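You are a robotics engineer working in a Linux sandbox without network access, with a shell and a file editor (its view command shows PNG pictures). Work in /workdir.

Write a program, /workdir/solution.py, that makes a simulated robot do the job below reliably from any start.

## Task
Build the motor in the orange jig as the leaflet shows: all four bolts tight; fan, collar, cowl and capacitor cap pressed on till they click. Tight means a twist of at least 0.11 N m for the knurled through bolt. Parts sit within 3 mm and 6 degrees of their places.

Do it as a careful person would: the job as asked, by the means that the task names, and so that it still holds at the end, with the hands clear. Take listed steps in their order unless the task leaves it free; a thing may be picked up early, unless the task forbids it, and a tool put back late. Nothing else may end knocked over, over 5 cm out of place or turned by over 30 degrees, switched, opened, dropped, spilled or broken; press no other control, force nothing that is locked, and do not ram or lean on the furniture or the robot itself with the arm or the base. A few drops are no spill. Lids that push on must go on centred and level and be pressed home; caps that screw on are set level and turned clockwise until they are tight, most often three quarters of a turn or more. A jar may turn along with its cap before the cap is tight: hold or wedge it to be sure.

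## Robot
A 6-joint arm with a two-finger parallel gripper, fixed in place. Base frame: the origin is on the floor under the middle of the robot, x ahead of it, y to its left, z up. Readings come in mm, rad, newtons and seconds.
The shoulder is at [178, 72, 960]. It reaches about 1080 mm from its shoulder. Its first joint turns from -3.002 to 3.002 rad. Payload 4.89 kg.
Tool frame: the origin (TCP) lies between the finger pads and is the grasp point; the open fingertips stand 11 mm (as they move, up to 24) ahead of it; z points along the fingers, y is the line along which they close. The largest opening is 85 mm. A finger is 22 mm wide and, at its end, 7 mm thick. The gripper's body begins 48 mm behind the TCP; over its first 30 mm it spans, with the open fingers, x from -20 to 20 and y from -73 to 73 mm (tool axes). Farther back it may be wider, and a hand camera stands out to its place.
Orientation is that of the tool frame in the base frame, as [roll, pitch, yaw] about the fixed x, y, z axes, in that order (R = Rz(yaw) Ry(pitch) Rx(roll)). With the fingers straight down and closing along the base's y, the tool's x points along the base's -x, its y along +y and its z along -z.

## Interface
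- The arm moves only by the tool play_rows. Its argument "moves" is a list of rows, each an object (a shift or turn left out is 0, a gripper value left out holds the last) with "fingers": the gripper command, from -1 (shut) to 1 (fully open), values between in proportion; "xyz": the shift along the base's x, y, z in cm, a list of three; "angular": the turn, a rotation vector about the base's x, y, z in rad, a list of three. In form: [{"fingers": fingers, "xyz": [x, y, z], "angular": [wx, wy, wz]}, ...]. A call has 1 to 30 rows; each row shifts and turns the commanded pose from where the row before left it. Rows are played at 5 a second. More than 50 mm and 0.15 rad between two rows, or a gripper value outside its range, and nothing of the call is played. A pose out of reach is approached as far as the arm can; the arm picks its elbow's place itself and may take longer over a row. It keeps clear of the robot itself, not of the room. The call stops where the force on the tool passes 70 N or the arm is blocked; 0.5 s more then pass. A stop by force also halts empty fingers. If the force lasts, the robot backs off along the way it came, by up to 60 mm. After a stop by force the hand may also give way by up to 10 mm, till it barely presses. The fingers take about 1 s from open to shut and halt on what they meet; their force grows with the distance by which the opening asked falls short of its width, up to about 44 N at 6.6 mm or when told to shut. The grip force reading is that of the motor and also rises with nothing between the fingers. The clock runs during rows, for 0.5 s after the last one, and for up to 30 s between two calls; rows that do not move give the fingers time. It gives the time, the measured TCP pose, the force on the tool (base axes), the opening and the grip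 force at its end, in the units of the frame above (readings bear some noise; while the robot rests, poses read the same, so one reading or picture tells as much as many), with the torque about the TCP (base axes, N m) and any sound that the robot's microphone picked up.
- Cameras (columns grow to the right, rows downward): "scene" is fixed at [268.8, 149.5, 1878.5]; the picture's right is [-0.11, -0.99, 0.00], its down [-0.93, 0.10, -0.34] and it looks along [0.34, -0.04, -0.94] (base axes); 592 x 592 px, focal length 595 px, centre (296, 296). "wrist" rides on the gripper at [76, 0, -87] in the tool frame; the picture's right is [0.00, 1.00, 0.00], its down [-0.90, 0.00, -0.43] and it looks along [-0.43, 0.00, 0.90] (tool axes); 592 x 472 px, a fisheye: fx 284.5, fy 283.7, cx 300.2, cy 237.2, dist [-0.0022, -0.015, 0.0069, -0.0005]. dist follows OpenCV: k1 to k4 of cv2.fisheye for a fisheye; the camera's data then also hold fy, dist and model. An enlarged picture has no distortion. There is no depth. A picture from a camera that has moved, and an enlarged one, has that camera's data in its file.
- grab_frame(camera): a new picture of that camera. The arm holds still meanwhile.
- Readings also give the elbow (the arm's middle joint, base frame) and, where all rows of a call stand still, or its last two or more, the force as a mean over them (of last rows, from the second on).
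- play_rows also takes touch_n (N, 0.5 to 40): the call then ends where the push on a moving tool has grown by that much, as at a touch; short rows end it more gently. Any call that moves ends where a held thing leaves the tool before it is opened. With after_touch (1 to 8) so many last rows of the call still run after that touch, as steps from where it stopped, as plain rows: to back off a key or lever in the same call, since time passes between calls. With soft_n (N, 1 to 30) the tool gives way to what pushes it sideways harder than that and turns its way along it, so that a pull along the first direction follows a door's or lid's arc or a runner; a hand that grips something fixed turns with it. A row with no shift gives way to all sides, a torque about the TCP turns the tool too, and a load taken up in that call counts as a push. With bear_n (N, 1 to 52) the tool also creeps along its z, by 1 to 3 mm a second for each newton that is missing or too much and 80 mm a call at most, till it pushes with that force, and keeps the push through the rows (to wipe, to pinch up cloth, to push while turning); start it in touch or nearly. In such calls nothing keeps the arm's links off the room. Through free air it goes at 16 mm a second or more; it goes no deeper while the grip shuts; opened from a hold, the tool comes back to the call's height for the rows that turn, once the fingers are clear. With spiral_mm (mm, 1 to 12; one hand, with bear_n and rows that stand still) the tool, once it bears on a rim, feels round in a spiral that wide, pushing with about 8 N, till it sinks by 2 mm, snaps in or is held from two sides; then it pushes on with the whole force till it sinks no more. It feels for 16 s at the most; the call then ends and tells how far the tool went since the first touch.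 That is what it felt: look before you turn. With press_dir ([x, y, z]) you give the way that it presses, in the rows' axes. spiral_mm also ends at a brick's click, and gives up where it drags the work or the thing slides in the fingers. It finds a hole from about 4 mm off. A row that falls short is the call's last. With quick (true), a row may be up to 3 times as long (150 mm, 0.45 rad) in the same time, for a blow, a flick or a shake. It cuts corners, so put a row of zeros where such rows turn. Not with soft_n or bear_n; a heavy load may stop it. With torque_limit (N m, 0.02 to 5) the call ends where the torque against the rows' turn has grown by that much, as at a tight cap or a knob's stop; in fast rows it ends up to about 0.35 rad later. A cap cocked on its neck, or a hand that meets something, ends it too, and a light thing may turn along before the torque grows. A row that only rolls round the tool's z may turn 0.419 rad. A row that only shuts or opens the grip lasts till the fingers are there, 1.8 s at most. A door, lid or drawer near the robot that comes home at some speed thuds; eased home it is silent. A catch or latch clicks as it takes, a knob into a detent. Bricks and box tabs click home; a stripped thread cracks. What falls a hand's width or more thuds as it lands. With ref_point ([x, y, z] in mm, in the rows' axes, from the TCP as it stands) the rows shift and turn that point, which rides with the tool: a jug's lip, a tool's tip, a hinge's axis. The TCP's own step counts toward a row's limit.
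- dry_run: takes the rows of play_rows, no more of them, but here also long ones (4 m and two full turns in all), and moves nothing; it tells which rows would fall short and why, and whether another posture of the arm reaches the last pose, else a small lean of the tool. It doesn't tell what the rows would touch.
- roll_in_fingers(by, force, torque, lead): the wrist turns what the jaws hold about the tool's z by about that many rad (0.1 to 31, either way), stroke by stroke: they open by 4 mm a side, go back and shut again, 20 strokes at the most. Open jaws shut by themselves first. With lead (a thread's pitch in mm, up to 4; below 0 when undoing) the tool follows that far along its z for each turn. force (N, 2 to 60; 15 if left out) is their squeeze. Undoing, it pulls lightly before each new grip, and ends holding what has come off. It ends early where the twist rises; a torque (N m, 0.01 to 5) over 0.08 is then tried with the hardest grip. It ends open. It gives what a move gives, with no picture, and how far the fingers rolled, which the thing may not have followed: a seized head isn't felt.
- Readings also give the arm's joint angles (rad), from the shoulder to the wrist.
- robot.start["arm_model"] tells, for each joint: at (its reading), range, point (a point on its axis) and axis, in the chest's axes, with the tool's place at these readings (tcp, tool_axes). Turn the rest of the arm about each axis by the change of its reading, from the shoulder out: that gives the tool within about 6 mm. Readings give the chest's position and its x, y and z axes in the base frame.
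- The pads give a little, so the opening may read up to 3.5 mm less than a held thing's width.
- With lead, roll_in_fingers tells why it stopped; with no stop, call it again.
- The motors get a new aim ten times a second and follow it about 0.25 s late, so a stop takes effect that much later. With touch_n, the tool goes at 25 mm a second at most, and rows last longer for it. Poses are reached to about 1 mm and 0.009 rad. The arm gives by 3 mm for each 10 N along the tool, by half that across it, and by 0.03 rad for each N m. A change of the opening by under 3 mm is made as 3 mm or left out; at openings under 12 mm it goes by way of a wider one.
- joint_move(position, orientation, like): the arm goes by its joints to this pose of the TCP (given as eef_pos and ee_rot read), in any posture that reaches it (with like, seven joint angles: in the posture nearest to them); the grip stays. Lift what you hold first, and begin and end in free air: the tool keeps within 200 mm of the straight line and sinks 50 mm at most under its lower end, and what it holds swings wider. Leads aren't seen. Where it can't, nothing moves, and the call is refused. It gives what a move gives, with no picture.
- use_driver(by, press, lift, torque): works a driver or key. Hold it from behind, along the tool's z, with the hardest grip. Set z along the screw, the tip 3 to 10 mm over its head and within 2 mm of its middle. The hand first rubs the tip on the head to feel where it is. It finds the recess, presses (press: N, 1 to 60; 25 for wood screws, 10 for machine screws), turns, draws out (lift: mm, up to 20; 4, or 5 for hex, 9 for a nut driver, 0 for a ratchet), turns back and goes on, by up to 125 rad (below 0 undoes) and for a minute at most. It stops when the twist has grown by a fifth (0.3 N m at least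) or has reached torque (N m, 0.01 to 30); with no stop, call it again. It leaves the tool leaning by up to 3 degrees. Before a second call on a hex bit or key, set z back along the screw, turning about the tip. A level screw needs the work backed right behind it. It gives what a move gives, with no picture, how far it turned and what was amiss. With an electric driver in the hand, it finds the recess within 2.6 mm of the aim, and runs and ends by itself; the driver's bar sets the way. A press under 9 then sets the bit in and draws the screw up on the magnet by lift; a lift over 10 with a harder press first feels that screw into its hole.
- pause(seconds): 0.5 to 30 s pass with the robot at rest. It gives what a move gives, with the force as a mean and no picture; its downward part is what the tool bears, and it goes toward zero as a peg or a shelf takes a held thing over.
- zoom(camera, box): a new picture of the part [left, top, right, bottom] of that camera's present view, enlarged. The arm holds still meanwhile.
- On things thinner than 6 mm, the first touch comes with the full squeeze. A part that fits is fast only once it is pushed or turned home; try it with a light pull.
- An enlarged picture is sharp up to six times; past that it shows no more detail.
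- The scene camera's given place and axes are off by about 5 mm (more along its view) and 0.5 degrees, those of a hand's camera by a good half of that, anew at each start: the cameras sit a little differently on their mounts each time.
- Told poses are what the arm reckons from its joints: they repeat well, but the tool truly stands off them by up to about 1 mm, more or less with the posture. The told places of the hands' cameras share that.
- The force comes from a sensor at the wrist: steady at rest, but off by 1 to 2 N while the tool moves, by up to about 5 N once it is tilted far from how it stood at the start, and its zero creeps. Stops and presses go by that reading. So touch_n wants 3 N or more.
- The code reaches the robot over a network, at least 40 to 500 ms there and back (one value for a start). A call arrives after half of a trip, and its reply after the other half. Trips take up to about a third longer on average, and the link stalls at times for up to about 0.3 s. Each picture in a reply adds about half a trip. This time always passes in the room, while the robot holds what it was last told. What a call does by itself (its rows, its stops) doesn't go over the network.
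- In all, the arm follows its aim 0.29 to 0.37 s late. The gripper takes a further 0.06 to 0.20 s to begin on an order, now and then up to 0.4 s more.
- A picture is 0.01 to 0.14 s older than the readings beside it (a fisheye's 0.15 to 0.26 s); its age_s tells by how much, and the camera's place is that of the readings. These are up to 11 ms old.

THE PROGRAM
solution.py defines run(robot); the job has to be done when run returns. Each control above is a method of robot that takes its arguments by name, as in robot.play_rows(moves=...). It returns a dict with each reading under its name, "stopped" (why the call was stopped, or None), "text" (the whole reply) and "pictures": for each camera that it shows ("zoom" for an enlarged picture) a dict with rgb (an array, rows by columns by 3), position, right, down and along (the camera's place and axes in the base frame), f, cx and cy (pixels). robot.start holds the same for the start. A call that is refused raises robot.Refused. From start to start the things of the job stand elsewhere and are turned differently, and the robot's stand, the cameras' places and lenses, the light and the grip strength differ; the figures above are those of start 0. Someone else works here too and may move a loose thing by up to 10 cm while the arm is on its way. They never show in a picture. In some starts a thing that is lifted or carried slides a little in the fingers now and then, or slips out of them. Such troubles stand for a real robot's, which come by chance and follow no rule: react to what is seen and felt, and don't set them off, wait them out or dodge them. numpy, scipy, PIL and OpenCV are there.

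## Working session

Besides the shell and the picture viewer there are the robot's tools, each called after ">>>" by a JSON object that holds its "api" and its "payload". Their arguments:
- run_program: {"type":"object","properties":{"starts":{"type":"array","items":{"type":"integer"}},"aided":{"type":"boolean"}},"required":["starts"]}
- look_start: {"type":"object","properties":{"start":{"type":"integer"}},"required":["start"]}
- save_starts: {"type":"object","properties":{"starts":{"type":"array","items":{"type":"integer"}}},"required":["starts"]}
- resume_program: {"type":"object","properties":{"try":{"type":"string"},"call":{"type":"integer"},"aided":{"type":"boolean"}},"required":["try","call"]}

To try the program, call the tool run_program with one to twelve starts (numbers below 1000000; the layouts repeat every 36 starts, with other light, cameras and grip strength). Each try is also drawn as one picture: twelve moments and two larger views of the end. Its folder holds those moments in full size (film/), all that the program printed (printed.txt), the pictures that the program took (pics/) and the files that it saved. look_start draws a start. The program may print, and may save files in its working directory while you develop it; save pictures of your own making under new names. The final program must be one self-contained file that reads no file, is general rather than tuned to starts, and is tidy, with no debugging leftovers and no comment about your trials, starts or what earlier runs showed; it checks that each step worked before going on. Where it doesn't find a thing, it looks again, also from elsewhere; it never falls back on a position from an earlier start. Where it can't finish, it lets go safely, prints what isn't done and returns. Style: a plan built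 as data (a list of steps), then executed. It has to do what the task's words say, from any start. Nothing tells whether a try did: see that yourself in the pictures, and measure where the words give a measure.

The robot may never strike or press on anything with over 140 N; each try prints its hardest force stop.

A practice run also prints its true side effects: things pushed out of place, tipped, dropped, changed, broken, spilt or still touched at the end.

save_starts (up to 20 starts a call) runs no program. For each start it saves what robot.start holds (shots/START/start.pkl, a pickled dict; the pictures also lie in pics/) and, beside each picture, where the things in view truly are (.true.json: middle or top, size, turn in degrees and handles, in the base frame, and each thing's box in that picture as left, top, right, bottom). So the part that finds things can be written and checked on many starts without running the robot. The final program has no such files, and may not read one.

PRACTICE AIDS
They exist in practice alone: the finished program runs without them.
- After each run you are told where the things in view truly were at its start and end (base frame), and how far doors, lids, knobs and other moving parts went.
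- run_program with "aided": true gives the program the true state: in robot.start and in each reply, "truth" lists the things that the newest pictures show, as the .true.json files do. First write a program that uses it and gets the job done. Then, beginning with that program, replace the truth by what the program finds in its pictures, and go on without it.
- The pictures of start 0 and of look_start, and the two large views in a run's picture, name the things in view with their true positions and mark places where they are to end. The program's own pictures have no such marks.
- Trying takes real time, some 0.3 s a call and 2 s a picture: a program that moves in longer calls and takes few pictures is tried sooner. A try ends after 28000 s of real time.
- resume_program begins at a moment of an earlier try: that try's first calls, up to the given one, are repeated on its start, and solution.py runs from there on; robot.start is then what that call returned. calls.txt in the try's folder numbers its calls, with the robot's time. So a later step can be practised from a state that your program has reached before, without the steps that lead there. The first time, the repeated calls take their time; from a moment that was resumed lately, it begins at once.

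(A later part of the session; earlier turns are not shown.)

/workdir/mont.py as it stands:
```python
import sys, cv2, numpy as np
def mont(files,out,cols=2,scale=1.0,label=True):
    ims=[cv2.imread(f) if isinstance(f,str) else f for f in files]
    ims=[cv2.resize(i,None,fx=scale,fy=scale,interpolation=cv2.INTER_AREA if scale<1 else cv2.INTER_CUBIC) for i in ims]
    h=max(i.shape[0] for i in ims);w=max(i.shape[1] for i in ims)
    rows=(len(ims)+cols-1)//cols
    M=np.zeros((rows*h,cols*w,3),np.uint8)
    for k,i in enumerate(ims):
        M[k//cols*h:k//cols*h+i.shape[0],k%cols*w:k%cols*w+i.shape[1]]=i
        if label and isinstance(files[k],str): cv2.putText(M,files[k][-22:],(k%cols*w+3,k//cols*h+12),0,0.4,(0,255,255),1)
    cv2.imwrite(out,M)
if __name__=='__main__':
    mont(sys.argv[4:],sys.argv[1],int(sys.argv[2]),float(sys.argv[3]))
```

```bash
cd /workdir; cat /tmp/a_move.txt /tmp/a_drop.txt | grep -E "hit|FAIL|Error" | cut -c1-170; grep -c leant runs/044*/log.txt | grep -v ':0'; grep -n "CRASH" runs/044*/log.txt | head; awk '/^== bolt 2 at/{f=1} /^== bolt 3 at/{f=0} f' runs/044_start268/log.txt | grep -v "hold-loose" | cut -c1-170 | head -120
```

```text
  hit 040_start150 6 ('room in the jig', 'straddle<straddle<take', 'hand/jig') -0.2
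  FAIL 042_start191 11 sleeve sleeve: there is no room to take the sleeve at [ 124. -152.    9.] lying False r 765
  FAIL 040_start157 13 stator stator: there is no room to take the stator at [144. 166.  37.] lying False r 930
  hit 040_start150 106 ('room in the jig', 'straddle<straddle<take', 'hand/jig') -0.2
  FAIL 038_start89 117 collar collar: there is no room to take the collar at [ 244. -363.    4.] lying False r 1080
  FAIL 038_start89 117 cowl cowl: there is no room to take the cowl at [259. 282.  29.] lying False r 1077
  hit 044_start252 0 ('sleeve', 'lower<lower<bring', 'hand/stator') -18.1
  hit 044_start252 0 ('washer', 'set_opening<take<bring', 'hand/table') -2.5
  hit 044_start252 0 ('bolt 1', 'lower<lower<bring', 'hand/rear shield') -1.4
  hit 044_start252 0 ('bolt 2', 'lower<lower<bring', 'hand/rear shield') -1.4
  hit 044_start252 0 ('bolt 3', 'lower<lower<bring', 'hand/rear shield') -4.0
  hit 044_start252 0 ('bolt 4', 'lower<lower<bring', 'hand/rear shield') -4.0
  hit 044_start252 0 ('collar', 'lower<lower<bring', 'hand/fan') -1.2
  hit 043_start217 1 ('sleeve', 'lower<lower<bring', 'hand/stator') -18.1
  hit 043_start217 1 ('washer', 'set_opening<take<bring', 'hand/table') -2.5
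  hit 043_start217 1 ('bolt 1', 'lower<lower<bring', 'hand/rear shield') -3.6
  hit 043_start217 1 ('bolt 2', 'lower<lower<bring', 'hand/rear shield') -3.6
  hit 043_start217 1 ('bolt 3', 'lower<lower<bring', 'hand/rear shield') -1.0
  hit 043_start217 1 ('bolt 4', 'lower<lower<bring', 'hand/rear shield') -2.7
  hit 043_start217 1 ('collar', 'lower<lower<bring', 'hand/fan') -1.2
  hit 044_start254 2 ('sleeve', 'lower<lower<bring', 'hand/stator') -15.4
  hit 044_start254 2 ('washer', 'set_opening<take<bring', 'hand/table') -2.5
  hit 044_start254 2 ('bolt 1', 'lower<lower<bring', 'hand/rear shield') -3.6
  hit 044_start254 2 ('bolt 2', 'lower<lower<bring', 'hand/rear shield') -2.8
  hit 044_start254 2 ('bolt 3', 'lower<lower<bring', 'hand/rear shield') -10.0
  hit 044_start254 2 ('bolt 4', 'lower<lower<bring', 'hand/rear shield') -1.0
  hit 044_start254 2 ('collar', 'lower<lower<bring', 'hand/fan') -1.3
  hit 044_start254 2 ('capacitor', 'lower<lower<bring', 'hand/stator') -0.0
  hit 044_start255 3 ('sleeve', 'lower<lower<bring', 'hand/stator') -15.4
  hit 044_start255 3 ('washer', 'set_opening<take<bring', 'hand/table') -2.5
  hit 044_start255 3 ('bolt 1', 'lower<lower<bring', 'hand/rear shield') -2.8
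  hit 044_start255 3 ('bolt 2', 'lower<lower<bring', 'hand/rear shield') -2.8
  hit 044_start255 3 ('bolt 3', 'lower<lower<bring', 'hand/rear shield') -1.0
  hit 044_start255 3 ('bolt 4', 'lower<lower<bring', 'hand/rear shield') -2.7
  hit 044_start255 3 ('collar', 'lower<lower<bring', 'hand/fan') -1.3
  hit 044_start256 4 ('sleeve', 'lower<lower<bring', 'hand/stator') -18.1
  hit 044_start256 4 ('washer', 'set_opening<take<bring', 'hand/table') -2.5
  hit 044_start256 4 ('bolt 1', 'lower<lower<bring', 'hand/rear shield') -2.8
  hit 044_start256 4 ('bolt 2', 'lower<lower<bring', 'hand/rear shield') -1.4
  hit 044_start256 4 ('bolt 3', 'lower<lower<bring', 'hand/rear shield') -10.0
  hit 044_start256 4 ('bolt 4', 'lower<lower<bring', 'hand/rear shield') -3.8
  hit 044_start256 4 ('collar', 'lower<lower<bring', 'hand/fan') -1.2
  hit 044_start257 5 ('sleeve', 'lower<lower<bring', 'hand/stator') -18.1
  hit 044_start257 5 ('washer', 'set_opening<take<bring', 'hand/table') -2.5
  hit 044_start257 5 ('bolt 1', 'lower<lower<bring', 'hand/rear shield') -3.5
  hit 044_start257 5 ('bolt 2', 'lower<lower<bring', 'hand/rear shield') -10.0
  hit 044_start257 5 ('bolt 3', 'lower<lower<bring', 'hand/rear shield') -1.0
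  hit 044_start257 5 ('bolt 4', 'lower<lower<bring', 'hand/rear shield') -2.7
  hit 044_start257 5 ('collar', 'lower<lower<bring', 'hand/fan') -0.3
  hit 044_start257 5 ('capacitor', 'lower<lower<bring', 'hand/stator') -0.0
  hit 044_start258 6 ('room in the jig', 'straddle<straddle<take', 'hand/jig') 0.1
  hit 044_start258 6 ('sleeve', 'lower<lower<bring', 'hand/stator') -15.4
  hit 044_start258 6 ('washer', 'set_opening<take<bring', 'hand/table') -2.5
  hit 044_start258 6 ('bolt 1', 'lower<lower<bring', 'hand/rear shield') -3.6
  hit 044_start258 6 ('bolt 2', 'lower<lower<bring', 'hand/rear shield') -2.8
  hit 044_start258 6 ('bolt 3', 'lower<lower<bring', 'hand/rear shield') -3.7
  hit 044_start258 6 ('bolt 4', 'lower<lower<bring', 'hand/rear shield') -2.7
  hit 044_start258 6 ('collar', 'lower<lower<bring', 'hand/fan') -0.3
  hit 043_start223 7 ('sleeve', 'lower<lower<bring', 'hand/stator') -15.4
  hit 043_start223 7 ('washer', 'set_opening<take<bring', 'hand/table') -2.5
  hit 043_start223 7 ('bolt 1', 'lower<lower<bring', 'hand/rear shield') -2.8
  hit 043_start223 7 ('bolt 2', 'lower<lower<bring', 'hand/rear shield') -3.6
  hit 043_start223 7 ('bolt 3', 'lower<lower<bring', 'hand/rear shield') -1.0
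  hit 043_start223 7 ('bolt 4', 'lower<lower<bring', 'hand/rear shield') -3.8
  hit 043_start223 7 ('collar', 'lower<lower<bring', 'hand/fan') -1.3
  hit 043_start224 8 ('sleeve', 'lower<lower<bring', 'hand/stator') -18.1
  hit 043_start224 8 ('washer', 'set_opening<take<bring', 'hand/table') -2.5
  hit 043_start224 8 ('bolt 1', 'lower<lower<bring', 'hand/rear shield') -3.6
  hit 043_start224 8 ('bolt 2', 'lower<lower<bring', 'hand/rear shield') -2.8
  hit 043_start224 8 ('bolt 3', 'lower<lower<bring', 'hand/rear shield') -1.0
  hit 043_start224 8 ('bolt 4', 'lower<lower<bring', 'hand/rear shield') -3.8
  hit 043_start224 8 ('collar', 'lower<lower<bring', 'hand/fan') -0.3
  hit 042_start189 9 ('sleeve', 'lower<lower<bring', 'hand/stator') -18.1
  hit 042_start189 9 ('washer', 'set_opening<take<bring', 'hand/table') -2.5
  hit 042_start189 9 ('bolt 1', 'lower<lower<bring', 'hand/rear shield') -4.0
  hit 042_start189 9 ('bolt 2', 'lower<lower<bring', 'hand/rear shield') -1.4
  hit 042_start189 9 ('bolt 3', 'lower<lower<bring', 'hand/rear shield') -1.0
  hit 042_start189 9 ('bolt 4', 'lower<lower<bring', 'hand/rear shield') -2.7
  hit 042_start189 9 ('collar', 'lower<lower<bring', 'hand/fan') -1.3
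  FAIL 044_start262 10 collar collar: there is no room to take the collar at [  65. -138.    9.] lying True r 692
  hit 044_start262 10 ('sleeve', 'lower<lower<bring', 'hand/stator') -18.1
  hit 044_start262 10 ('washer', 'set_opening<take<bring', 'hand/table') -2.5
  hit 044_start262 10 ('bolt 1', 'lower<lower<bring', 'hand/rear shield') -0.6
  hit 044_start262 10 ('bolt 2', 'lower<lower<bring', 'hand/rear shield') -2.8
  hit 044_start262 10 ('bolt 3', 'lower<lower<bring', 'hand/rear shield') -3.7
  hit 044_start262 10 ('bolt 4', 'lower<lower<bring', 'hand/rear shield') -1.0
  FAIL 044_start263 11 collar collar: there is no room to take the collar at [ 125. -244.    8.] lying True r 787
  hit 044_start263 11 ('sleeve', 'lower<lower<bring', 'hand/stator') -15.4
  hit 044_start263 11 ('washer', 'set_opening<take<bring', 'hand/table') -2.5
  hit 044_start263 11 ('bolt 1', 'lower<lower<bring', 'hand/rear shield') -3.6
  hit 044_start263 11 ('bolt 2', 'lower<lower<bring', 'hand/rear shield') -3.6
  hit 044_start263 11 ('bolt 3', 'lower<lower<bring', 'hand/rear shield') -1.0
  hit 044_start263 11 ('bolt 4', 'lower<lower<bring', 'hand/rear shield') -10.0
  FAIL 043_start228 12 front bearing bearing: there is no room to take the bearing at [ 324. -238.    5.] lying False r 1027
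  hit 043_start228 12 ('sleeve', 'lower<lower<bring', 'hand/stator') -15.4
  hit 043_start228 12 ('washer', 'set_opening<take<bring', 'hand/table') -2.5
  hit 043_start228 12 ('bolt 1', 'lower<lower<bring', 'hand/rear shield') -3.6
  hit 043_start228 12 ('bolt 2', 'lower<lower<bring', 'hand/rear shield') -2.6
  hit 043_start228 12 ('bolt 3', 'lower<lower<bring', 'hand/rear shield') -1.4
  hit 043_start228 12 ('bolt 4', 'lower<lower<bring', 'hand/rear shield') -2.7
  hit 043_start228 12 ('collar', 'lower<lower<bring', 'hand/fan') -1.3
  FAIL 040_start157 13 stator stator: there is no room to take the stator at [157. 153.  37.] lying False r 938
  FAIL 040_start157 13 collar collar: there is no room to take the collar at [ 122. -195.    8.] lying True r 850
  FAIL 040_start157 13 capacitor cap pacitor cap: there is no room to take the cap at [ 130. -302.   13.] lying True r 868
  hit 040_start157 13 ('sleeve', 'lower<lower<bring', 'hand/stator') -18.1
  hit 040_start157 13 ('washer', 'set_opening<take<bring', 'hand/table') -2.5
  hit 040_start157 13 ('bolt 1', 'lower<lower<bring', 'hand/rear shield') -10.0
  hit 040_start157 13 ('bolt 2', 'lower<lower<bring', 'hand/rear shield') -10.0
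  hit 040_start157 13 ('bolt 3', 'lower<lower<bring', 'hand/rear shield') -1.0
  hit 040_start157 13 ('bolt 4', 'lower<lower<bring', 'hand/rear shield') -0.9
  FAIL 040_start14 14 stator stator: there is no room to take the stator at [146. 256.  37.] lying False r 994
  hit 040_start14 14 ('sleeve', 'lower<lower<bring', 'hand/stator') -15.4
  hit 040_start14 14 ('washer', 'set_opening<take<bring', 'hand/table') -2.5
  hit 040_start14 14 ('bolt 1', 'lower<lower<bring', 'hand/rear shield') -10.0
  hit 040_start14 14 ('bolt 2', 'lower<lower<bring', 'hand/rear shield') -3.6
  hit 040_start14 14 ('bolt 3', 'lower<lower<bring', 'hand/rear shield') -3.2
  hit 040_start14 14 ('bolt 4', 'lower<lower<bring', 'hand/rear shield') -3.8
  hit 040_start14 14 ('collar', 'lower<lower<bring', 'hand/fan') -0.3
  FAIL 042_start195 15 bolt 1 bolt 1: there is no room to take the bolt at [ 153. -237.    5.] lying True r 947
  hit 042_start195 15 ('sleeve', 'lower<lower<bring', 'hand/stator') -15.4
  hit 042_start195 15 ('washer', 'set_opening<take<bring', 'hand/table') -2.5
  hit 042_start195 15 ('bolt 2', 'lower<lower<bring', 'hand/rear shield') -4.0
  hit 042_start195 15 ('bolt 3', 'lower<lower<bring', 'hand/rear shield') -1.0
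  hit 042_start195 15 ('bolt 4', 'lower<lower<bring', 'hand/rear shield') -2.8
  hit 042_start195 15 ('collar', 'lower<lower<bring', 'hand/fan') -0.3
  FAIL 044_start268 16 sleeve sleeve: there is no room to take the sleeve at [ 129. -286.    8.] lying True r 947
  hit 044_start268 16 ('washer', 'set_opening<take<bring', 'hand/table') -2.5
  hit 044_start268 16 ('bolt 1', 'lower<lower<bring', 'hand/rear shield') -3.6
  hit 044_start268 16 ('bolt 2', 'lower<lower<bring', 'hand/rear shield') -3.6
  hit 044_start268 16 ('bolt 3', 'lower<lower<bring', 'hand/rear shield') -3.7
  hit 044_start268 16 ('bolt 4', 'lower<lower<bring', 'hand/rear shield') -3.8
  hit 044_start268 16 ('collar', 'lower<lower<bring', 'hand/fan') -1.3
  FAIL 038_start89 17 collar collar: there is no room to take the collar at [ 282. -304.    8.] lying True r 1099
  hit 038_start89 17 ('sleeve', 'lower<lower<bring', 'hand/stator') -17.2
  hit 038_start89 17 ('washer', 'set_opening<take<bring', 'hand/table') -2.5
  hit 038_start89 17 ('bolt 1', 'lower<lower<bring', 'hand/rear shield') -3.6
  hit 038_start89 17 ('bolt 2', 'lower<lower<bring', 'hand/rear shield') -3.6
  hit 038_start89 17 ('bolt 3', 'lower<lower<bring', 'hand/rear shield') -1.7
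  hit 038_start89 17 ('bolt 4', 'lower<lower<bring', 'hand/rear shield') -4.0
  hit 038_start89 17 ('capacitor', 'lower<lower<bring', 'hand/stator') -0.0
  FAIL 042_start198 18 bolt 2 bolt 2: there is no room to take the bolt at [ 165. -262.    5.] lying True r 941
  hit 042_start198 18 ('sleeve', 'lower<lower<bring', 'hand/stator') -15.4
  hit 042_start198 18 ('washer', 'set_opening<take<bring', 'hand/table') -2.5
  hit 042_start198 18 ('bolt 1', 'lower<lower<bring', 'hand/rear shield') -3.2
  hit 042_start198 18 ('bolt 3', 'lower<lower<bring', 'hand/rear shield') -1.0
  hit 042_start198 18 ('bolt 4', 'lower<lower<bring', 'hand/rear shield') -2.7
  hit 042_start198 18 ('collar', 'lower<lower<bring', 'hand/fan') -0.3
  FAIL 044_start271 19 sleeve sleeve: there is no room to take the sleeve at [  63. -131.    8.] lying True r 742
  hit 044_start271 19 ('washer', 'set_opening<take<bring', 'hand/table') -2.5
  hit 044_start271 19 ('bolt 1', 'lower<lower<bring', 'hand/rear shield') -3.5
  hit 044_start271 19 ('bolt 2', 'lower<lower<bring', 'hand/rear shield') -3.6
  hit 044_start271 19 ('bolt 3', 'lower<lower<bring', 'hand/rear shield') -1.4
  hit 044_start271 19 ('bolt 4', 'lower<lower<bring', 'hand/rear shield') -3.8
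  hit 044_start271 19 ('collar', 'lower<lower<bring', 'hand/fan') -1.3
  hit 044_start252 100 ('sleeve', 'lower<lower<bring', 'hand/stator') -18.1
  hit 044_start252 100 ('washer', 'set_opening<take<bring', 'hand/table') -2.5
  hit 044_start252 100 ('bolt 1', 'lower<lower<bring', 'hand/rear shield') -1.4
  hit 044_start252 100 ('bolt 2', 'lower<lower<bring', 'hand/rear shield') -3.6
  hit 044_start252 100 ('bolt 3', 'lower<lower<bring', 'hand/rear shield') -1.0
  hit 044_start252 100 ('bolt 4', 'lower<lower<bring', 'hand/rear shield') -2.7
  hit 044_start252 100 ('collar', 'lower<lower<bring', 'hand/fan') -0.3
  hit 043_start217 101 ('sleeve', 'lower<lower<bring', 'hand/stator') -15.4
  hit 043_start217 101 ('washer', 'set_opening<take<bring', 'hand/table') -2.5
  hit 043_start217 101 ('bolt 1', 'lower<lower<bring', 'hand/rear shield') -3.6
  hit 043_start217 101 ('bolt 2', 'lower<lower<bring', 'hand/rear shield') -2.6
  hit 043_start217 101 ('bolt 3', 'lower<lower<bring', 'hand/rear shield') -1.0
  hit 043_start217 101 ('bolt 4', 'lower<lower<bring', 'hand/rear shield') -2.7
  hit 043_start217 101 ('collar', 'lower<lower<bring', 'hand/fan') -0.3
  hit 044_start254 102 ('sleeve', 'lower<lower<bring', 'hand/stator') -18.1
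  hit 044_start254 102 ('washer', 'set_opening<take<bring', 'hand/table') -2.5
  hit 044_start254 102 ('bolt 1', 'lower<lower<bring', 'hand/rear shield') -0.6
  hit 044_start254 102 ('bolt 2', 'lower<lower<bring', 'hand/rear shield') -3.6
  hit 044_start254 102 ('bolt 3', 'lower<lower<bring', 'hand/rear shield') -1.7
  hit 044_start254 102 ('bolt 4', 'lower<lower<bring', 'hand/rear shield') -10.0
  hit 044_start254 102 ('collar', 'lower<lower<bring', 'hand/fan') -1.3
  hit 044_start255 103 ('sleeve', 'lower<lower<bring', 'hand/stator') -18.1
  hit 044_start255 103 ('washer', 'set_opening<take<bring', 'hand/table') -2.5
  hit 044_start255 103 ('bolt 1', 'lower<lower<bring', 'hand/rear shield') -3.6
  hit 044_start255 103 ('bolt 2', 'lower<lower<bring', 'hand/rear shield') -2.8
  hit 044_start255 103 ('bolt 3', 'lower<lower<bring', 'hand/rear shield') -1.7
  hit 044_start255 103 ('bolt 4', 'lower<lower<bring', 'hand/rear shield') -10.0
  hit 044_start255 103 ('collar', 'lower<lower<bring', 'hand/fan') -1.3
  hit 044_start256 104 ('sleeve', 'set_opening<take<set_aside', 'hand/cap') -0.1
  hit 044_start256 104 ('sleeve', 'lower<lower<bring', 'hand/stator') -15.4
  hit 044_start256 104 ('washer', 'set_opening<take<bring', 'hand/table') -2.5
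  hit 044_start256 104 ('bolt 1', 'lower<lower<bring', 'hand/rear shield') -2.8
  hit 044_start256 104 ('bolt 2', 'lower<lower<bring', 'hand/rear shield') -3.6
  hit 044_start256 104 ('bolt 3', 'lower<lower<bring', 'hand/rear shield') -1.0
  hit 044_start256 104 ('bolt 4', 'lower<lower<bring', 'hand/rear shield') -2.7
  hit 044_start256 104 ('collar', 'lower<lower<bring', 'hand/fan') -1.3
  hit 044_start257 105 ('sleeve', 'lower<lower<bring', 'hand/stator') -17.2
  hit 044_start257 105 ('washer', 'set_opening<take<bring', 'hand/table') -2.5
  hit 044_start257 105 ('bolt 1', 'lower<lower<bring', 'hand/rear shield') -3.6
  hit 044_start257 105 ('bolt 2', 'lower<lower<bring', 'hand/rear shield') -4.0
  hit 044_start257 105 ('bolt 3', 'lower<lower<bring', 'hand/rear shield') -1.0
  hit 044_start257 105 ('bolt 4', 'lower<lower<bring', 'hand/rear shield') -3.8
  hit 044_start257 105 ('collar', 'lower<lower<bring', 'hand/fan') -0.3
  hit 044_start258 106 ('room in the jig', 'straddle<straddle<take', 'hand/jig') 0.1
  hit 044_start258 106 ('sleeve', 'lower<lower<bring', 'hand/stator') -15.4
  hit 044_start258 106 ('washer', 'set_opening<take<bring', 'hand/table') -2.5
  hit 044_start258 106 ('bolt 1', 'lower<lower<bring', 'hand/rear shield') -3.6
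  hit 044_start258 106 ('bolt 2', 'lower<lower<bring', 'hand/rear shield') -4.0
  hit 044_start258 106 ('bolt 3', 'lower<lower<bring', 'hand/rear shield') -3.7
  hit 044_start258 106 ('bolt 4', 'lower<lower<bring', 'hand/rear shield') -3.8
  hit 044_start258 106 ('collar', 'lower<lower<bring', 'hand/fan') -0.3
  hit 043_start223 107 ('sleeve', 'lower<lower<bring', 'hand/stator') -15.4
  hit 043_start223 107 ('washer', 'set_opening<take<bring', 'hand/table') -2.5
  hit 043_start223 107 ('bolt 1', 'lower<lower<bring', 'hand/rear shield') -3.6
  hit 043_start223 107 ('bolt 2', 'lower<lower<bring', 'hand/rear shield') -3.6
  hit 043_start223 107 ('bolt 3', 'lower<lower<bring', 'hand/rear shield') -1.7
  hit 043_start223 107 ('bolt 4', 'lower<lower<bring', 'hand/rear shield') -3.2
  hit 043_start223 107 ('collar', 'lower<lower<bring', 'hand/fan') -0.3
  hit 043_start224 108 ('sleeve', 'lower<lower<bring', 'hand/stator') -15.4
  hit 043_start224 108 ('washer', 'set_opening<take<bring', 'hand/table') -2.5
  hit 043_start224 108 ('bolt 1', 'lower<lower<bring', 'hand/rear shield') -10.0
  hit 043_start224 108 ('bolt 2', 'lower<lower<bring', 'hand/rear shield') -4.0
  hit 043_start224 108 ('bolt 3', 'lower<lower<bring', 'hand/rear shield') -1.0
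  hit 043_start224 108 ('bolt 4', 'lower<lower<bring', 'hand/rear shield') -2.7
  hit 043_start224 108 ('collar', 'lower<lower<bring', 'hand/fan') -1.3
== bolt 2 at call 246, clock 473.3, real 560, cpu 57
   grasp bolt 0 0 14.8
      #247 477s play_  [829.2 441.5 914.7] F [0.1, 0.3, 0.2] w 23.0  
   #248 locate bolt: moved [0.02 0.62 0.05] [-0.  0. -0.] share 0.85 at [839.3 447.7   4.1] ERR [-0.7  0.7  0.6] tilt 0
      #249 479s play_  [839.  447.6 869.5] F [0.2, 0.2, -0.3] w 23.0  
      #250 481s play_ {'touch_n': 7} [838.9 447.8 849.8] F [0.1, -0.2, -0.4] w 23.0  
      #251 482s play_  [838.9 447.8 849.8] F [0.3, -0.4, -0.3] w 14.8  
      #252 484s play_  [832.4 443.5 900. ] F [-0.1, 0.4, -0.9] w 15.1  
   #253 hold bolt: moved [-0.2  -0.   -0.04] [ 0. -0.  0.] share 0.36 at [832.7 443.5  54.3] ERR [-2.4 -0.5 -0.2] tilt 3
      #254 491s play_  [600.3 607.3 978.5] F [0.0, 0.1, -0.9] w 14.8  
   #255 hold bolt: moved [ 0.18 -0.15  0.04] [-0.1 -0.1 -0. ] share 0.34 at [600.4 607.1 132.8] ERR [-1.5 -1.7  0.3] tilt 3
   #255 mark rear shield: moved [0.02 0.11 0.13] [-0.   0.   0.2] share 0.89 at [600.3 560.3 110.1] ERR [-0.7  0.3  0.1] tilt 0
      #256 493s play_  [600.1 607.  970.3] F [0.5, -0.2, 0.1] w 14.8  
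      #257 495s play_ {'touch_n': 6} [600.5 607.1 963.9] F [-0.3, 0.3, 0.9] w 14.8 {'stopped in row 5': "the force on the tool changed by as much as was asked; the comman
   lowered 77.33 [0.52 0.85] [-0.3  0.3  0.9]
   #258 hold bolt: moved [ 0.14 -0.09  0.02] [-0.1 -0.1 -0. ] share 0.40 at [601.2 607.7 118.3] ERR [-1.  -1.4 -0.3] tilt 3
      #259 497s play_  [600.3 606.9 970.1] F [0.1, 0.4, -0.7] w 14.8  
      #260 498s play_  [600.  606.2 970.9] F [-0.1, 0.2, -1.3] w 14.8  
      #261 500s play_  [600.3 606.9 970.8] F [0.0, 0.2, -0.5] w 14.8  
      #262 502s play_ {'touch_n': 6} [600.3 606.8 963.7] F [0.1, 0.1, 0.5] w 14.8 {'stopped in row 5': "the force on the tool changed by as much as was asked; the command
   lowered 77.14 [-0.06 -0.36] [0.1 0.1 0.5]
      #263 503s play_  [600.9 607.6 970.9] F [0.6, -0.2, -1.5] w 14.8  
      #264 504s play_  [599.3 606.9 969.8] F [0.5, 1.0, -1.0] w 14.8  
      #265 506s play_ {'touch_n': 6} [599.4 607.1 963.9] F [0.5, 0.1, 0.2] w 14.8 {'stopped in row 5': "the force on the tool changed by as much as was asked; the command
   lowered 77.34 [-1.26  0.69] [0.5 0.1 0.2]
      #266 507s play_  [599.3 607.1 969.9] F [0.3, -0.1, -0.2] w 14.8  
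      #267 508s play_  [601.5 605.4 971.1] F [-0.1, 0.0, -0.5] w 14.8  
      #268 510s play_ {'touch_n': 6} [601.8 605.5 963.9] F [0.5, -0.1, 0.7] w 14.8 {'stopped in row 5': "the force on the tool changed by as much as was asked; the comman
   lowered 77.34 [ 1.51 -1.29] [ 0.5 -0.1  0.7]
   #269 hold bolt: moved [ 0.21 -0.11  0.01] [-0.1 -0.1  0. ] share 0.40 at [602.3 605.6 118.3] ERR [-0.8 -1.3 -0.2] tilt 3
      #270 512s play_  [601.5 605.4 970.1] F [0.1, 0.3, -0.5] w 14.8  
      #271 514s play_  [599.5 605.5 970.5] F [0.6, 0.4, -1.0] w 14.8  
      #272 515s play_ {'touch_n': 6} [599.6 605.5 963.9] F [1.1, 0.3, 1.2] w 14.8 {'stopped in row 5': "the force on the tool changed by as much as was asked; the command
   lowered 77.36 [-0.47 -1.39] [1.1 0.3 1.2]
      #273 517s play_  [599.4 605.5 970. ] F [0.0, -0.1, -0.9] w 14.8  
      #274 518s play_  [600.3 608.3 970.4] F [-0.1, 0.3, -0.8] w 14.8  
      #275 520s play_ {'touch_n': 6} [600.2 608.2 963.8] F [0.8, 0.2, 0.0] w 14.8 {'stopped in row 5': "the force on the tool changed by as much as was asked; the command
   lowered 77.26 [-0.54  1.83] [0.8 0.2 0. ]
      #276 521s play_  [600.3 608.2 970.1] F [0.3, 0.3, -0.8] w 14.8  
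      #277 522s play_  [601.6 607.1 971. ] F [0.5, 0.0, -0.5] w 14.8  
      #278 524s play_  [602.5 606.5 970.8] F [-0.1, -0.2, -0.8] w 14.8  
      #279 526s play_ {'touch_n': 6} [602.6 606.6 963.6] F [0.7, 0.1, 0.5] w 14.8 {'stopped in row 5': "the force on the tool changed by as much as was asked; the command
   lowered 77.06 [ 2.53 -0.29] [0.7 0.1 0.5]
   #280 hold bolt: moved [-2.72 -0.46 -0.26] [-0.5  2.  -0.1] share 0.62 at [600.4 606.2 117.7] ERR [-2.2 -1.3 -0.8] tilt 2
      #281 528s play_  [602.6 606.4 970.5] F [0.8, 0.5, -0.7] w 14.8  
      #282 529s play_  [600.9 606.1 971.7] F [0.5, 0.1, -0.4] w 14.8  
      #283 530s play_  [601.9 607.4 971. ] F [0.1, 0.2, -0.5] w 14.8  
      #284 532s play_  [601.2 606.1 971.4] F [0.1, 0.6, -0.8] w 14.8  
      #285 534s play_ {'touch_n': 6} [600.7 605.8 963.6] F [0.4, 0.2, 0.9] w 14.8 {'stopped in row 5': "the force on the tool changed by as much as was asked; the command
   lowered 76.78 [ 0.99 -0.29] [0.4 0.2 0.9]
      #286 535s play_  [600.9 606.  970.9] F [0.3, 0.6, -0.6] w 14.8  
      #287 536s play_  [598.3 605.6 970.5] F [0.7, 0.5, -0.8] w 14.8  
      #288 538s play_  [596.9 605.6 970.2] F [0.2, 0.2, -0.1] w 14.8  
      #289 540s play_  [597.8 605.7 970.4] F [0.1, 0.0, 0.2] w 14.8  
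      #290 541s play_ {'touch_n': 6} [598.1 605.9 963.6] F [0.5, 0.4, 0.9] w 14.8 {'stopped in row 5': "the force on the tool changed by as much as was asked; the command
   lowered 76.78 [-1.53 -0.12] [0.5 0.4 0.9]
      #291 542s play_  [597.6 605.5 970.2] F [0.4, 0.0, -0.5] w 14.8  
      #292 544s play_  [601.  607.  971.7] F [-0.2, 0.0, 0.1] w 14.8  
      #293 546s play_ {'touch_n': 6} [601.1 606.9 963.5] F [0.1, -0.3, 0.0] w 14.8 {'stopped in row 6': "the force on the tool changed by as much as was asked; the comman
   lowered 76.7 [2.74 1.1 ] [ 0.1 -0.3  0. ]
   #294 hold bolt: moved [ 8.23  7.86 -0.61] [ 4.5 -4.8  0.1] share 0.69 at [611.5 615.9 117. ] ERR [ 2.2  3.1 -0.9] tilt 4
      #295 548s play_  [601.  606.9 970.9] F [-0.1, 0.9, -0.7] w 14.8  
      #296 549s play_  [602.6 608.1 972.5] F [0.2, 0.2, -0.6] w 14.8  
      #297 551s play_ {'touch_n': 6} [602.5 607.9 963.4] F [0.4, 0.6, 0.8] w 14.8 {'stopped in row 6': "the force on the tool changed by as much as was asked; the command
   lowered 75.1 [2.05 0.73] [0.4 0.6 0.8]
      #298 552s play_  [602.6 607.8 972.3] F [0.1, -0.3, -0.8] w 14.8  
      #299 554s play_  [600.9 609.1 972.4] F [0.3, 0.0, -0.9] w 14.8  
      #300 556s play_ {'touch_n': 6} [601.3 609.5 963.4] F [0.4, 0.1, 0.3] w 14.8 {'stopped in row 6': "the force on the tool changed by as much as was asked; the command
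   lowered 75.11 [1.31 3.25] [0.4 0.1 0.3]
      #301 557s play_  [601.1 609.4 972.1] F [0.3, 0.0, -0.7] w 14.8  
      #302 558s play_  [598.5 605.1 972.3] F [0.5, -0.1, -0.1] w 14.8  
      #303 560s play_ {'touch_n': 6} [598.3 605.1 963.7] F [0.2, 0.7, 0.7] w 14.8 {'stopped in row 6': "the force on the tool changed by as much as was asked; the command
   lowered 75.4 [-2.15 -2.07] [0.2 0.7 0.7]
   #304 hold bolt: moved [-4.23 -4.61  2.11] [-2.4  2.1 -0.1] share 0.82 at [594.2 600.3 118.4] ERR [ 0.   0.4 -0.2] tilt 3
      #305 562s play_  [598.4 605.  969.7] F [-0.1, 0.2, -0.6] w 14.8  
      #306 564s play_  [598.8 605.6 970.4] F [-0.1, 0.4, -0.5] w 14.8  
      #307 565s play_ {'touch_n': 6} [598.8 605.5 963.6] F [0.3, 0.4, 0.8] w 14.8 {'stopped in row 5': "the force on the tool changed by as much as was asked; the command
   lowered 77.23 [-1.51 -0.94] [0.3 0.4 0.8]
      #308 566s play_  [598.6 605.4 969.8] F [-0.1, 0.6, -0.8] w 14.8  
!! bolt 2: the bolt does not go in
      #309 568s pause {'seconds': 1.0} [598.6 605.5 969.8] F [-0.4, 0.6, -0.5] w 14.8  
      #310 570s play_  [598.2 605.4 989.9] F [0.0, 0.5, -1.0] w 14.8  
      #311 576s play_  [835.  445.7 923.2] F [-0.1, -0.3, -0.6] w 14.8 {'out of reach, approached as far as the arm can': 'row 21 (row 21: joint 3 at its end (1 is at the
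   #312 hold bolt: moved [-0.08  0.07  0.02] [0.1 0.  0. ] share 0.84 at [834.9 445.8  77.8] ERR [-0.1  0.7  0.2] tilt 0
      #313 577s play_  [836.3 446.  921.6] F [0.1, 0.1, -0.4] w 14.8 {'out of reach, approached as far as the arm can': 'row 1 (row 1: joint 3 at its end (1 is at the sho
      #314 578s play_  [837.5 446.5 921.5] F [-0.2, 0.3, 0.0] w 14.8 {'out of reach, approached as far as the arm can': 'row 1 (row 1: joint 3 at its end (1 is at the sho
      #315 580s play_  [838.3 447.7 921. ] F [0.3, 0.2, -0.4] w 14.8  
      #316 581s play_  [838.3 447.7 920.9] F [0.2, 0.3, -0.5] w 14.8 {'out of reach, approached as far as the arm can': 'row 1 (row 1: joint 3 at its end (1 is at the sho
      #317 587s play_ {'touch_n': 6} [838.  447.  849.4] F [0.3, 0.6, 0.9] w 14.8 {'stopped in row 25': "the force on the tool changed by as much as was asked; the comman
   lowered -0.18 [-0.27  0.36] [0.3 0.6 0.9]
      #318 589s play_  [838.  447.  849.4] F [0.0, 0.5, 0.5] w 23.0  
      #319 591s play_  [832.4 442.9 893.7] F [0.0, -0.3, 0.2] w 23.8  
      #320 593s play_  [822.1 436.  939.7] F [0.5, 0.3, -0.6] w 23.0  
      #321 596s play_  [803.9 427.6 967.8] F [0.5, 0.7, 0.2] w 85.3  
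   #322 locate bolt: moved [-0.33  0.31  0.04] [-0. -0. -0.] share 0.84 at [839.  448.    4.2] ERR [-1.   1.   0.7] tilt 0
   grasp bolt 0 0 14.8
      #323 601s play_  [828.3 442.1 914. ] F [0.0, 0.6, 0.3] w 24.5  
   #324 locate bolt: moved [-0.1  -0.06  0.05] [-0.  0. -0.] share 0.88 at [838.9 448.    4.2] ERR [-1.1  1.   0.7] tilt 0
      #325 603s play_  [838.9 447.7 869.5] F [-0.2, 0.4, 0.7] w 24.5  
      #326 605s play_ {'touch_n': 7} [839.  448.3 850.4] F [0.4, 0.5, 0.1] w 24.5  
      #327 606s play_  [839.1 448.2 850.6] F [0.1, 0.5, 0.3] w 14.8  
      #328 608s play_  [832.4 443.9 900.8] F [0.3, 0.4, -0.4] w 14.8  
   #329 hold bolt: moved [-0.14 -0.31  0.03] [-0.1  0.   0. ] share 0.38 at [832.2 444.   54.5] ERR [-2.8 -0.1 -0.1] tilt 3
      #330 615s play_  [600.5 607.3 978.5] F [0.3, 0.4, -0.6] w 14.8  
   #331 hold bolt: moved [0.   0.1  0.07] [-0.  0. -0.] share 0.23 at [600.4 607.1 132.2] ERR [-1.6 -1.9 -0.3] tilt 3
!! bolt 2: the bolt is not seen in the fingers
      #332 618s pause {'seconds': 1.0} [600.5 607.3 978.5] F [0.2, 0.3, -0.6] w 14.8  
      #333 619s play_  [600.4 607.2 998.9] F [0.1, 0.4, -0.7] w 14.8  
      #334 625s play_  [839.9 447.8 930.7] F [0.2, 0.0, -0.6] w 14.8  
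   #335 hold bolt: moved [ 4.98 -0.06  0.34] [-0.1 -3.1  0.2] share 0.78 at [844.7 447.4  84.7] ERR [-0.9  0.6  1.1] tilt 3
      #336 627s play_  [838.6 447.5 927.8] F [0.3, 0.3, 0.3] w 14.8 {'out of reach, approached as far as the arm can': 'row 1 (row 1: joint 3 at its end (1 is at the shou
      #337 630s play_  [839.4 447.5 927.3] F [0.6, 0.4, -0.9] w 14.8  
      #338 631s play_  [839.4 447.5 927.3] F [0.4, 0.3, -0.8] w 14.8 {'out of reach, approached as far as the arm can': 'row 1 (row 1: joint 3 at its end (1 is at the sho
      #339 632s play_  [839.7 447.9 927.2] F [0.4, 0.5, -0.5] w 14.8  
      #340 636s play_ {'touch_n': 6} [839.5 447.9 886.5] F [0.4, 0.6, 0.4] w 14.8 {'stopped in row 17': "the force on the tool changed by as much as was asked; the comman
   lowered 36.23 [4.28 0.72] [0.4 0.6 0.4]
   #341 hold bolt: moved [-0.15 -0.08  0.01] [-0.   0.1 -0. ] share 0.87 at [843.1 448.6  40.5] ERR [-1.   0.3 -0.1] tilt 2
      #342 640s play_  [839.5 447.4 920.8] F [0.1, 0.4, -0.6] w 14.8  
      #343 641s play_  [839.1 447.5 921.3] F [0.4, 0.5, -0.4] w 14.8  
      #344 643s play_  [839.3 447.9 921.4] F [0.5, 0.1, -0.3] w 14.8  
```

```bash
cd /workdir; grep -E "#(253|255|258|269|280|294|304|329|331|335) hold" runs/044_start268/log.txt | cut -c4-120
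```

```text
#253 hold-loose bolt: moved [10.66 -2.63  1.23] [-1.9 -7.5  0.1] share 0.34 at [843.5 440.9  55.6] 
#253 hold-loose bolt: moved [ 9.39 -2.3   0.84] [-1.6 -6.5  0.1] share 0.35 at [842.3 441.2  55.2] 
#253 hold-loose bolt: moved [ 3.76 -0.94  0.15] [-0.6 -2.6  0. ] share 0.50 at [836.6 442.6  54.5] 
#253 hold-loose bolt: moved [ 5.02 -1.2   0.16] [-0.8 -3.4  0. ] share 0.46 at [837.9 442.3  54.5] 
#253 hold bolt: moved [-0.2  -0.   -0.04] [ 0. -0.  0.] share 0.36 at [832.7 443.5  54.3] ERR [-2.4 -0.5 -0.2] tilt 3
#255 hold-loose bolt: moved [-8.96 -9.17  0.81] [-6.3  6.2  0. ] share 0.38 at [591.3 598.1 133.6] 
#255 hold-loose bolt: moved [-3.76 -4.02  0.06] [-2.8  2.7  0. ] share 0.37 at [596.5 603.2 132.9] 
#255 hold-loose bolt: moved [-12.25 -12.34  12.24] [-8.3  8.4 -0.1] share 0.32 at [588.  594.9 145. ] 
#255 hold-loose bolt: moved [-8.92 -9.12  0.73] [-6.2  6.2 -0. ] share 0.38 at [591.3 598.1 133.5] 
#255 hold bolt: moved [ 0.18 -0.15  0.04] [-0.1 -0.1 -0. ] share 0.34 at [600.4 607.1 132.8] ERR [-1.5 -1.7  0.3] til
#258 hold-loose bolt: moved [-5.25 -5.58 -1.11] [-3.6  3.4  0. ] share 0.27 at [595.8 602.2 117.1] 
#258 hold-loose bolt: moved [-1.   -1.26 -0.17] [-1.   0.7  0. ] share 0.43 at [600.1 606.6 118.1] 
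#258 hold-loose bolt: moved [-1.54 -1.82  1.68] [-1.1  0.9  0. ] share 0.32 at [599.5 606.  119.9] 
#258 hold-loose bolt: moved [-5.75 -6.16  0.39] [-4.1  3.9  0.1] share 0.33 at [595.3 601.7 118.6] 
#258 hold bolt: moved [ 0.14 -0.09  0.02] [-0.1 -0.1 -0. ] share 0.40 at [601.2 607.7 118.3] ERR [-1.  -1.4 -0.3] til
#269 hold-loose bolt: moved [-4.64 -5.14  0.35] [-3.5  3.2  0.1] share 0.31 at [597.4 600.5 118.6] 
#269 hold-loose bolt: moved [-1.45 -1.89  0.1 ] [-1.3  1.   0. ] share 0.32 at [600.6 603.8 118.4] 
#269 hold-loose bolt: moved [-0.44 -0.91 -0.04] [-0.6  0.3  0. ] share 0.33 at [601.6 604.8 118.2] 
#269 hold-loose bolt: moved [-5.42 -5.84  0.51] [-3.9  3.7  0.1] share 0.29 at [596.6 599.8 118.8] 
#269 hold bolt: moved [ 0.21 -0.11  0.01] [-0.1 -0.1  0. ] share 0.40 at [602.3 605.6 118.3] ERR [-0.8 -1.3 -0.2] til
#280 hold-loose bolt: moved [-2.77 -0.49 -0.62] [-0.7  2.1 -0.2] share 0.61 at [600.3 606.2 117.4] 
#280 hold-loose bolt: moved [-2.72 -0.46 -0.26] [-0.5  2.  -0.1] share 0.62 at [600.4 606.2 117.7] 
#280 hold-loose bolt: moved [-2.14 -0.04 -3.73] [-1.7  2.9 -0.2] share 0.53 at [600.9 606.6 114.2] 
#280 hold-loose bolt: moved [-3.49 -1.23  2.85] [ 0.2  1.2 -0. ] share 0.71 at [599.6 605.4 120.8] 
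#280 hold bolt: moved [-2.72 -0.46 -0.26] [-0.5  2.  -0.1] share 0.62 at [600.4 606.2 117.7] ERR [-2.2 -1.3 -0.8] til
#294 hold-loose bolt: moved [ 8.23  7.86 -0.61] [ 4.5 -4.8  0.1] share 0.69 at [611.5 615.9 117. ] 
#294 hold-loose bolt: moved [-0.81 -1.05 -1.71] [-1.5  1.3  0. ] share 0.53 at [602.5 607.  115.9] 
#294 hold-loose bolt: moved [7.95 7.59 0.44] [ 4.8 -5.   0.1] share 0.65 at [611.3 615.7 118.1] 
#294 hold-loose bolt: moved [-2.   -1.94 -0.52] [-6.7  6.9 -0.3] share 0.45 at [601.3 606.1 117.1] 
#294 hold bolt: moved [ 8.23  7.86 -0.61] [ 4.5 -4.8  0.1] share 0.69 at [611.5 615.9 117. ] ERR [ 2.2  3.1 -0.9] til
#304 hold-loose bolt: moved [-3.24 -3.43 -4.65] [-3.9  3.7 -0.1] share 0.53 at [595.2 601.5 111.7] 
#304 hold-loose bolt: moved [-4.22 -4.58  2.04] [-2.4  2.1 -0.1] share 0.80 at [594.2 600.3 118.4] 
#304 hold-loose bolt: moved [-4.23 -4.61  2.11] [-2.4  2.1 -0.1] share 0.82 at [594.2 600.3 118.4] 
#304 hold-loose bolt: moved [-1.29 -1.52  5.42] [-4.2  4.  -0.1] share 0.41 at [597.1 603.4 121.7] 
#304 hold bolt: moved [-4.23 -4.61  2.11] [-2.4  2.1 -0.1] share 0.82 at [594.2 600.3 118.4] ERR [ 0.   0.4 -0.2] til
#329 hold-loose bolt: moved [11.11 -3.22  1.36] [-2.1 -7.5 -0. ] share 0.32 at [843.5 441.1  55.8] 
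#329 hold-loose bolt: moved [ 9.39 -2.74  1.02] [-1.8 -6.3  0. ] share 0.44 at [841.8 441.6  55.5] 
#329 hold-loose bolt: moved [ 4.28 -1.47  0.36] [-0.9 -2.8 -0. ] share 0.49 at [836.7 442.8  54.8] 
#329 hold-loose bolt: moved [ 5.23 -1.78  0.43] [-1.1 -3.4 -0. ] share 0.46 at [837.6 442.5  54.9] 
#329 hold bolt: moved [-0.14 -0.31  0.03] [-0.1  0.   0. ] share 0.38 at [832.2 444.   54.5] ERR [-2.8 -0.1 -0.1] til
#331 hold-loose bolt: moved [-8.48 -8.68 -2.16] [-7.3  7.2  0.2] share 0.31 at [591.9 598.3 130. ] 
#331 hold-loose bolt: moved [-5.3  -5.55  6.35] [-6.2  6.2  0.1] share 0.39 at [595.1 601.4 138.5] 
#331 hold-loose bolt: moved [-3.53 -3.56 -1.27] [-3.1  3.1  0.1] share 0.36 at [596.9 603.4 130.9] 
#331 hold-loose bolt: moved [-8.85 -9.02  0.11] [-6.5  6.4  0.2] share 0.34 at [591.6 598.  132.3] 
#331 hold bolt: moved [0.   0.1  0.07] [-0.  0. -0.] share 0.23 at [600.4 607.1 132.2] ERR [-1.6 -1.9 -0.3] tilt 3
#335 hold-loose bolt: moved [ 9.84 -1.58  0.88] [-1.2 -6.4  0.3] share 0.58 at [849.6 445.9  85.2] 
#335 hold-loose bolt: moved [ 4.98 -0.06  0.34] [-0.1 -3.1  0.2] share 0.78 at [844.7 447.4  84.7] 
#335 hold-loose bolt: moved [-14.08   4.02   1.96] [2.5 9.4 0.1] share 0.33 at [825.7 451.5  86.3] 
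#335 hold-loose bolt: moved [11.48 -2.58  1.12] [-1.9 -7.6  0. ] share 0.28 at [851.2 444.9  85.5] 
#335 hold bolt: moved [ 4.98 -0.06  0.34] [-0.1 -3.1  0.2] share 0.78 at [844.7 447.4  84.7] ERR [-0.9  0.6  1.1] til
```

```bash
cd /workdir; python3 mont.py /tmp/m.png 3 0.7 $(ls runs/044_start268/o_253_hold* runs/044_start268/o_255_hold* runs/044_start268/o_304_hold*) >/dev/null
```

```text
(no output)
```

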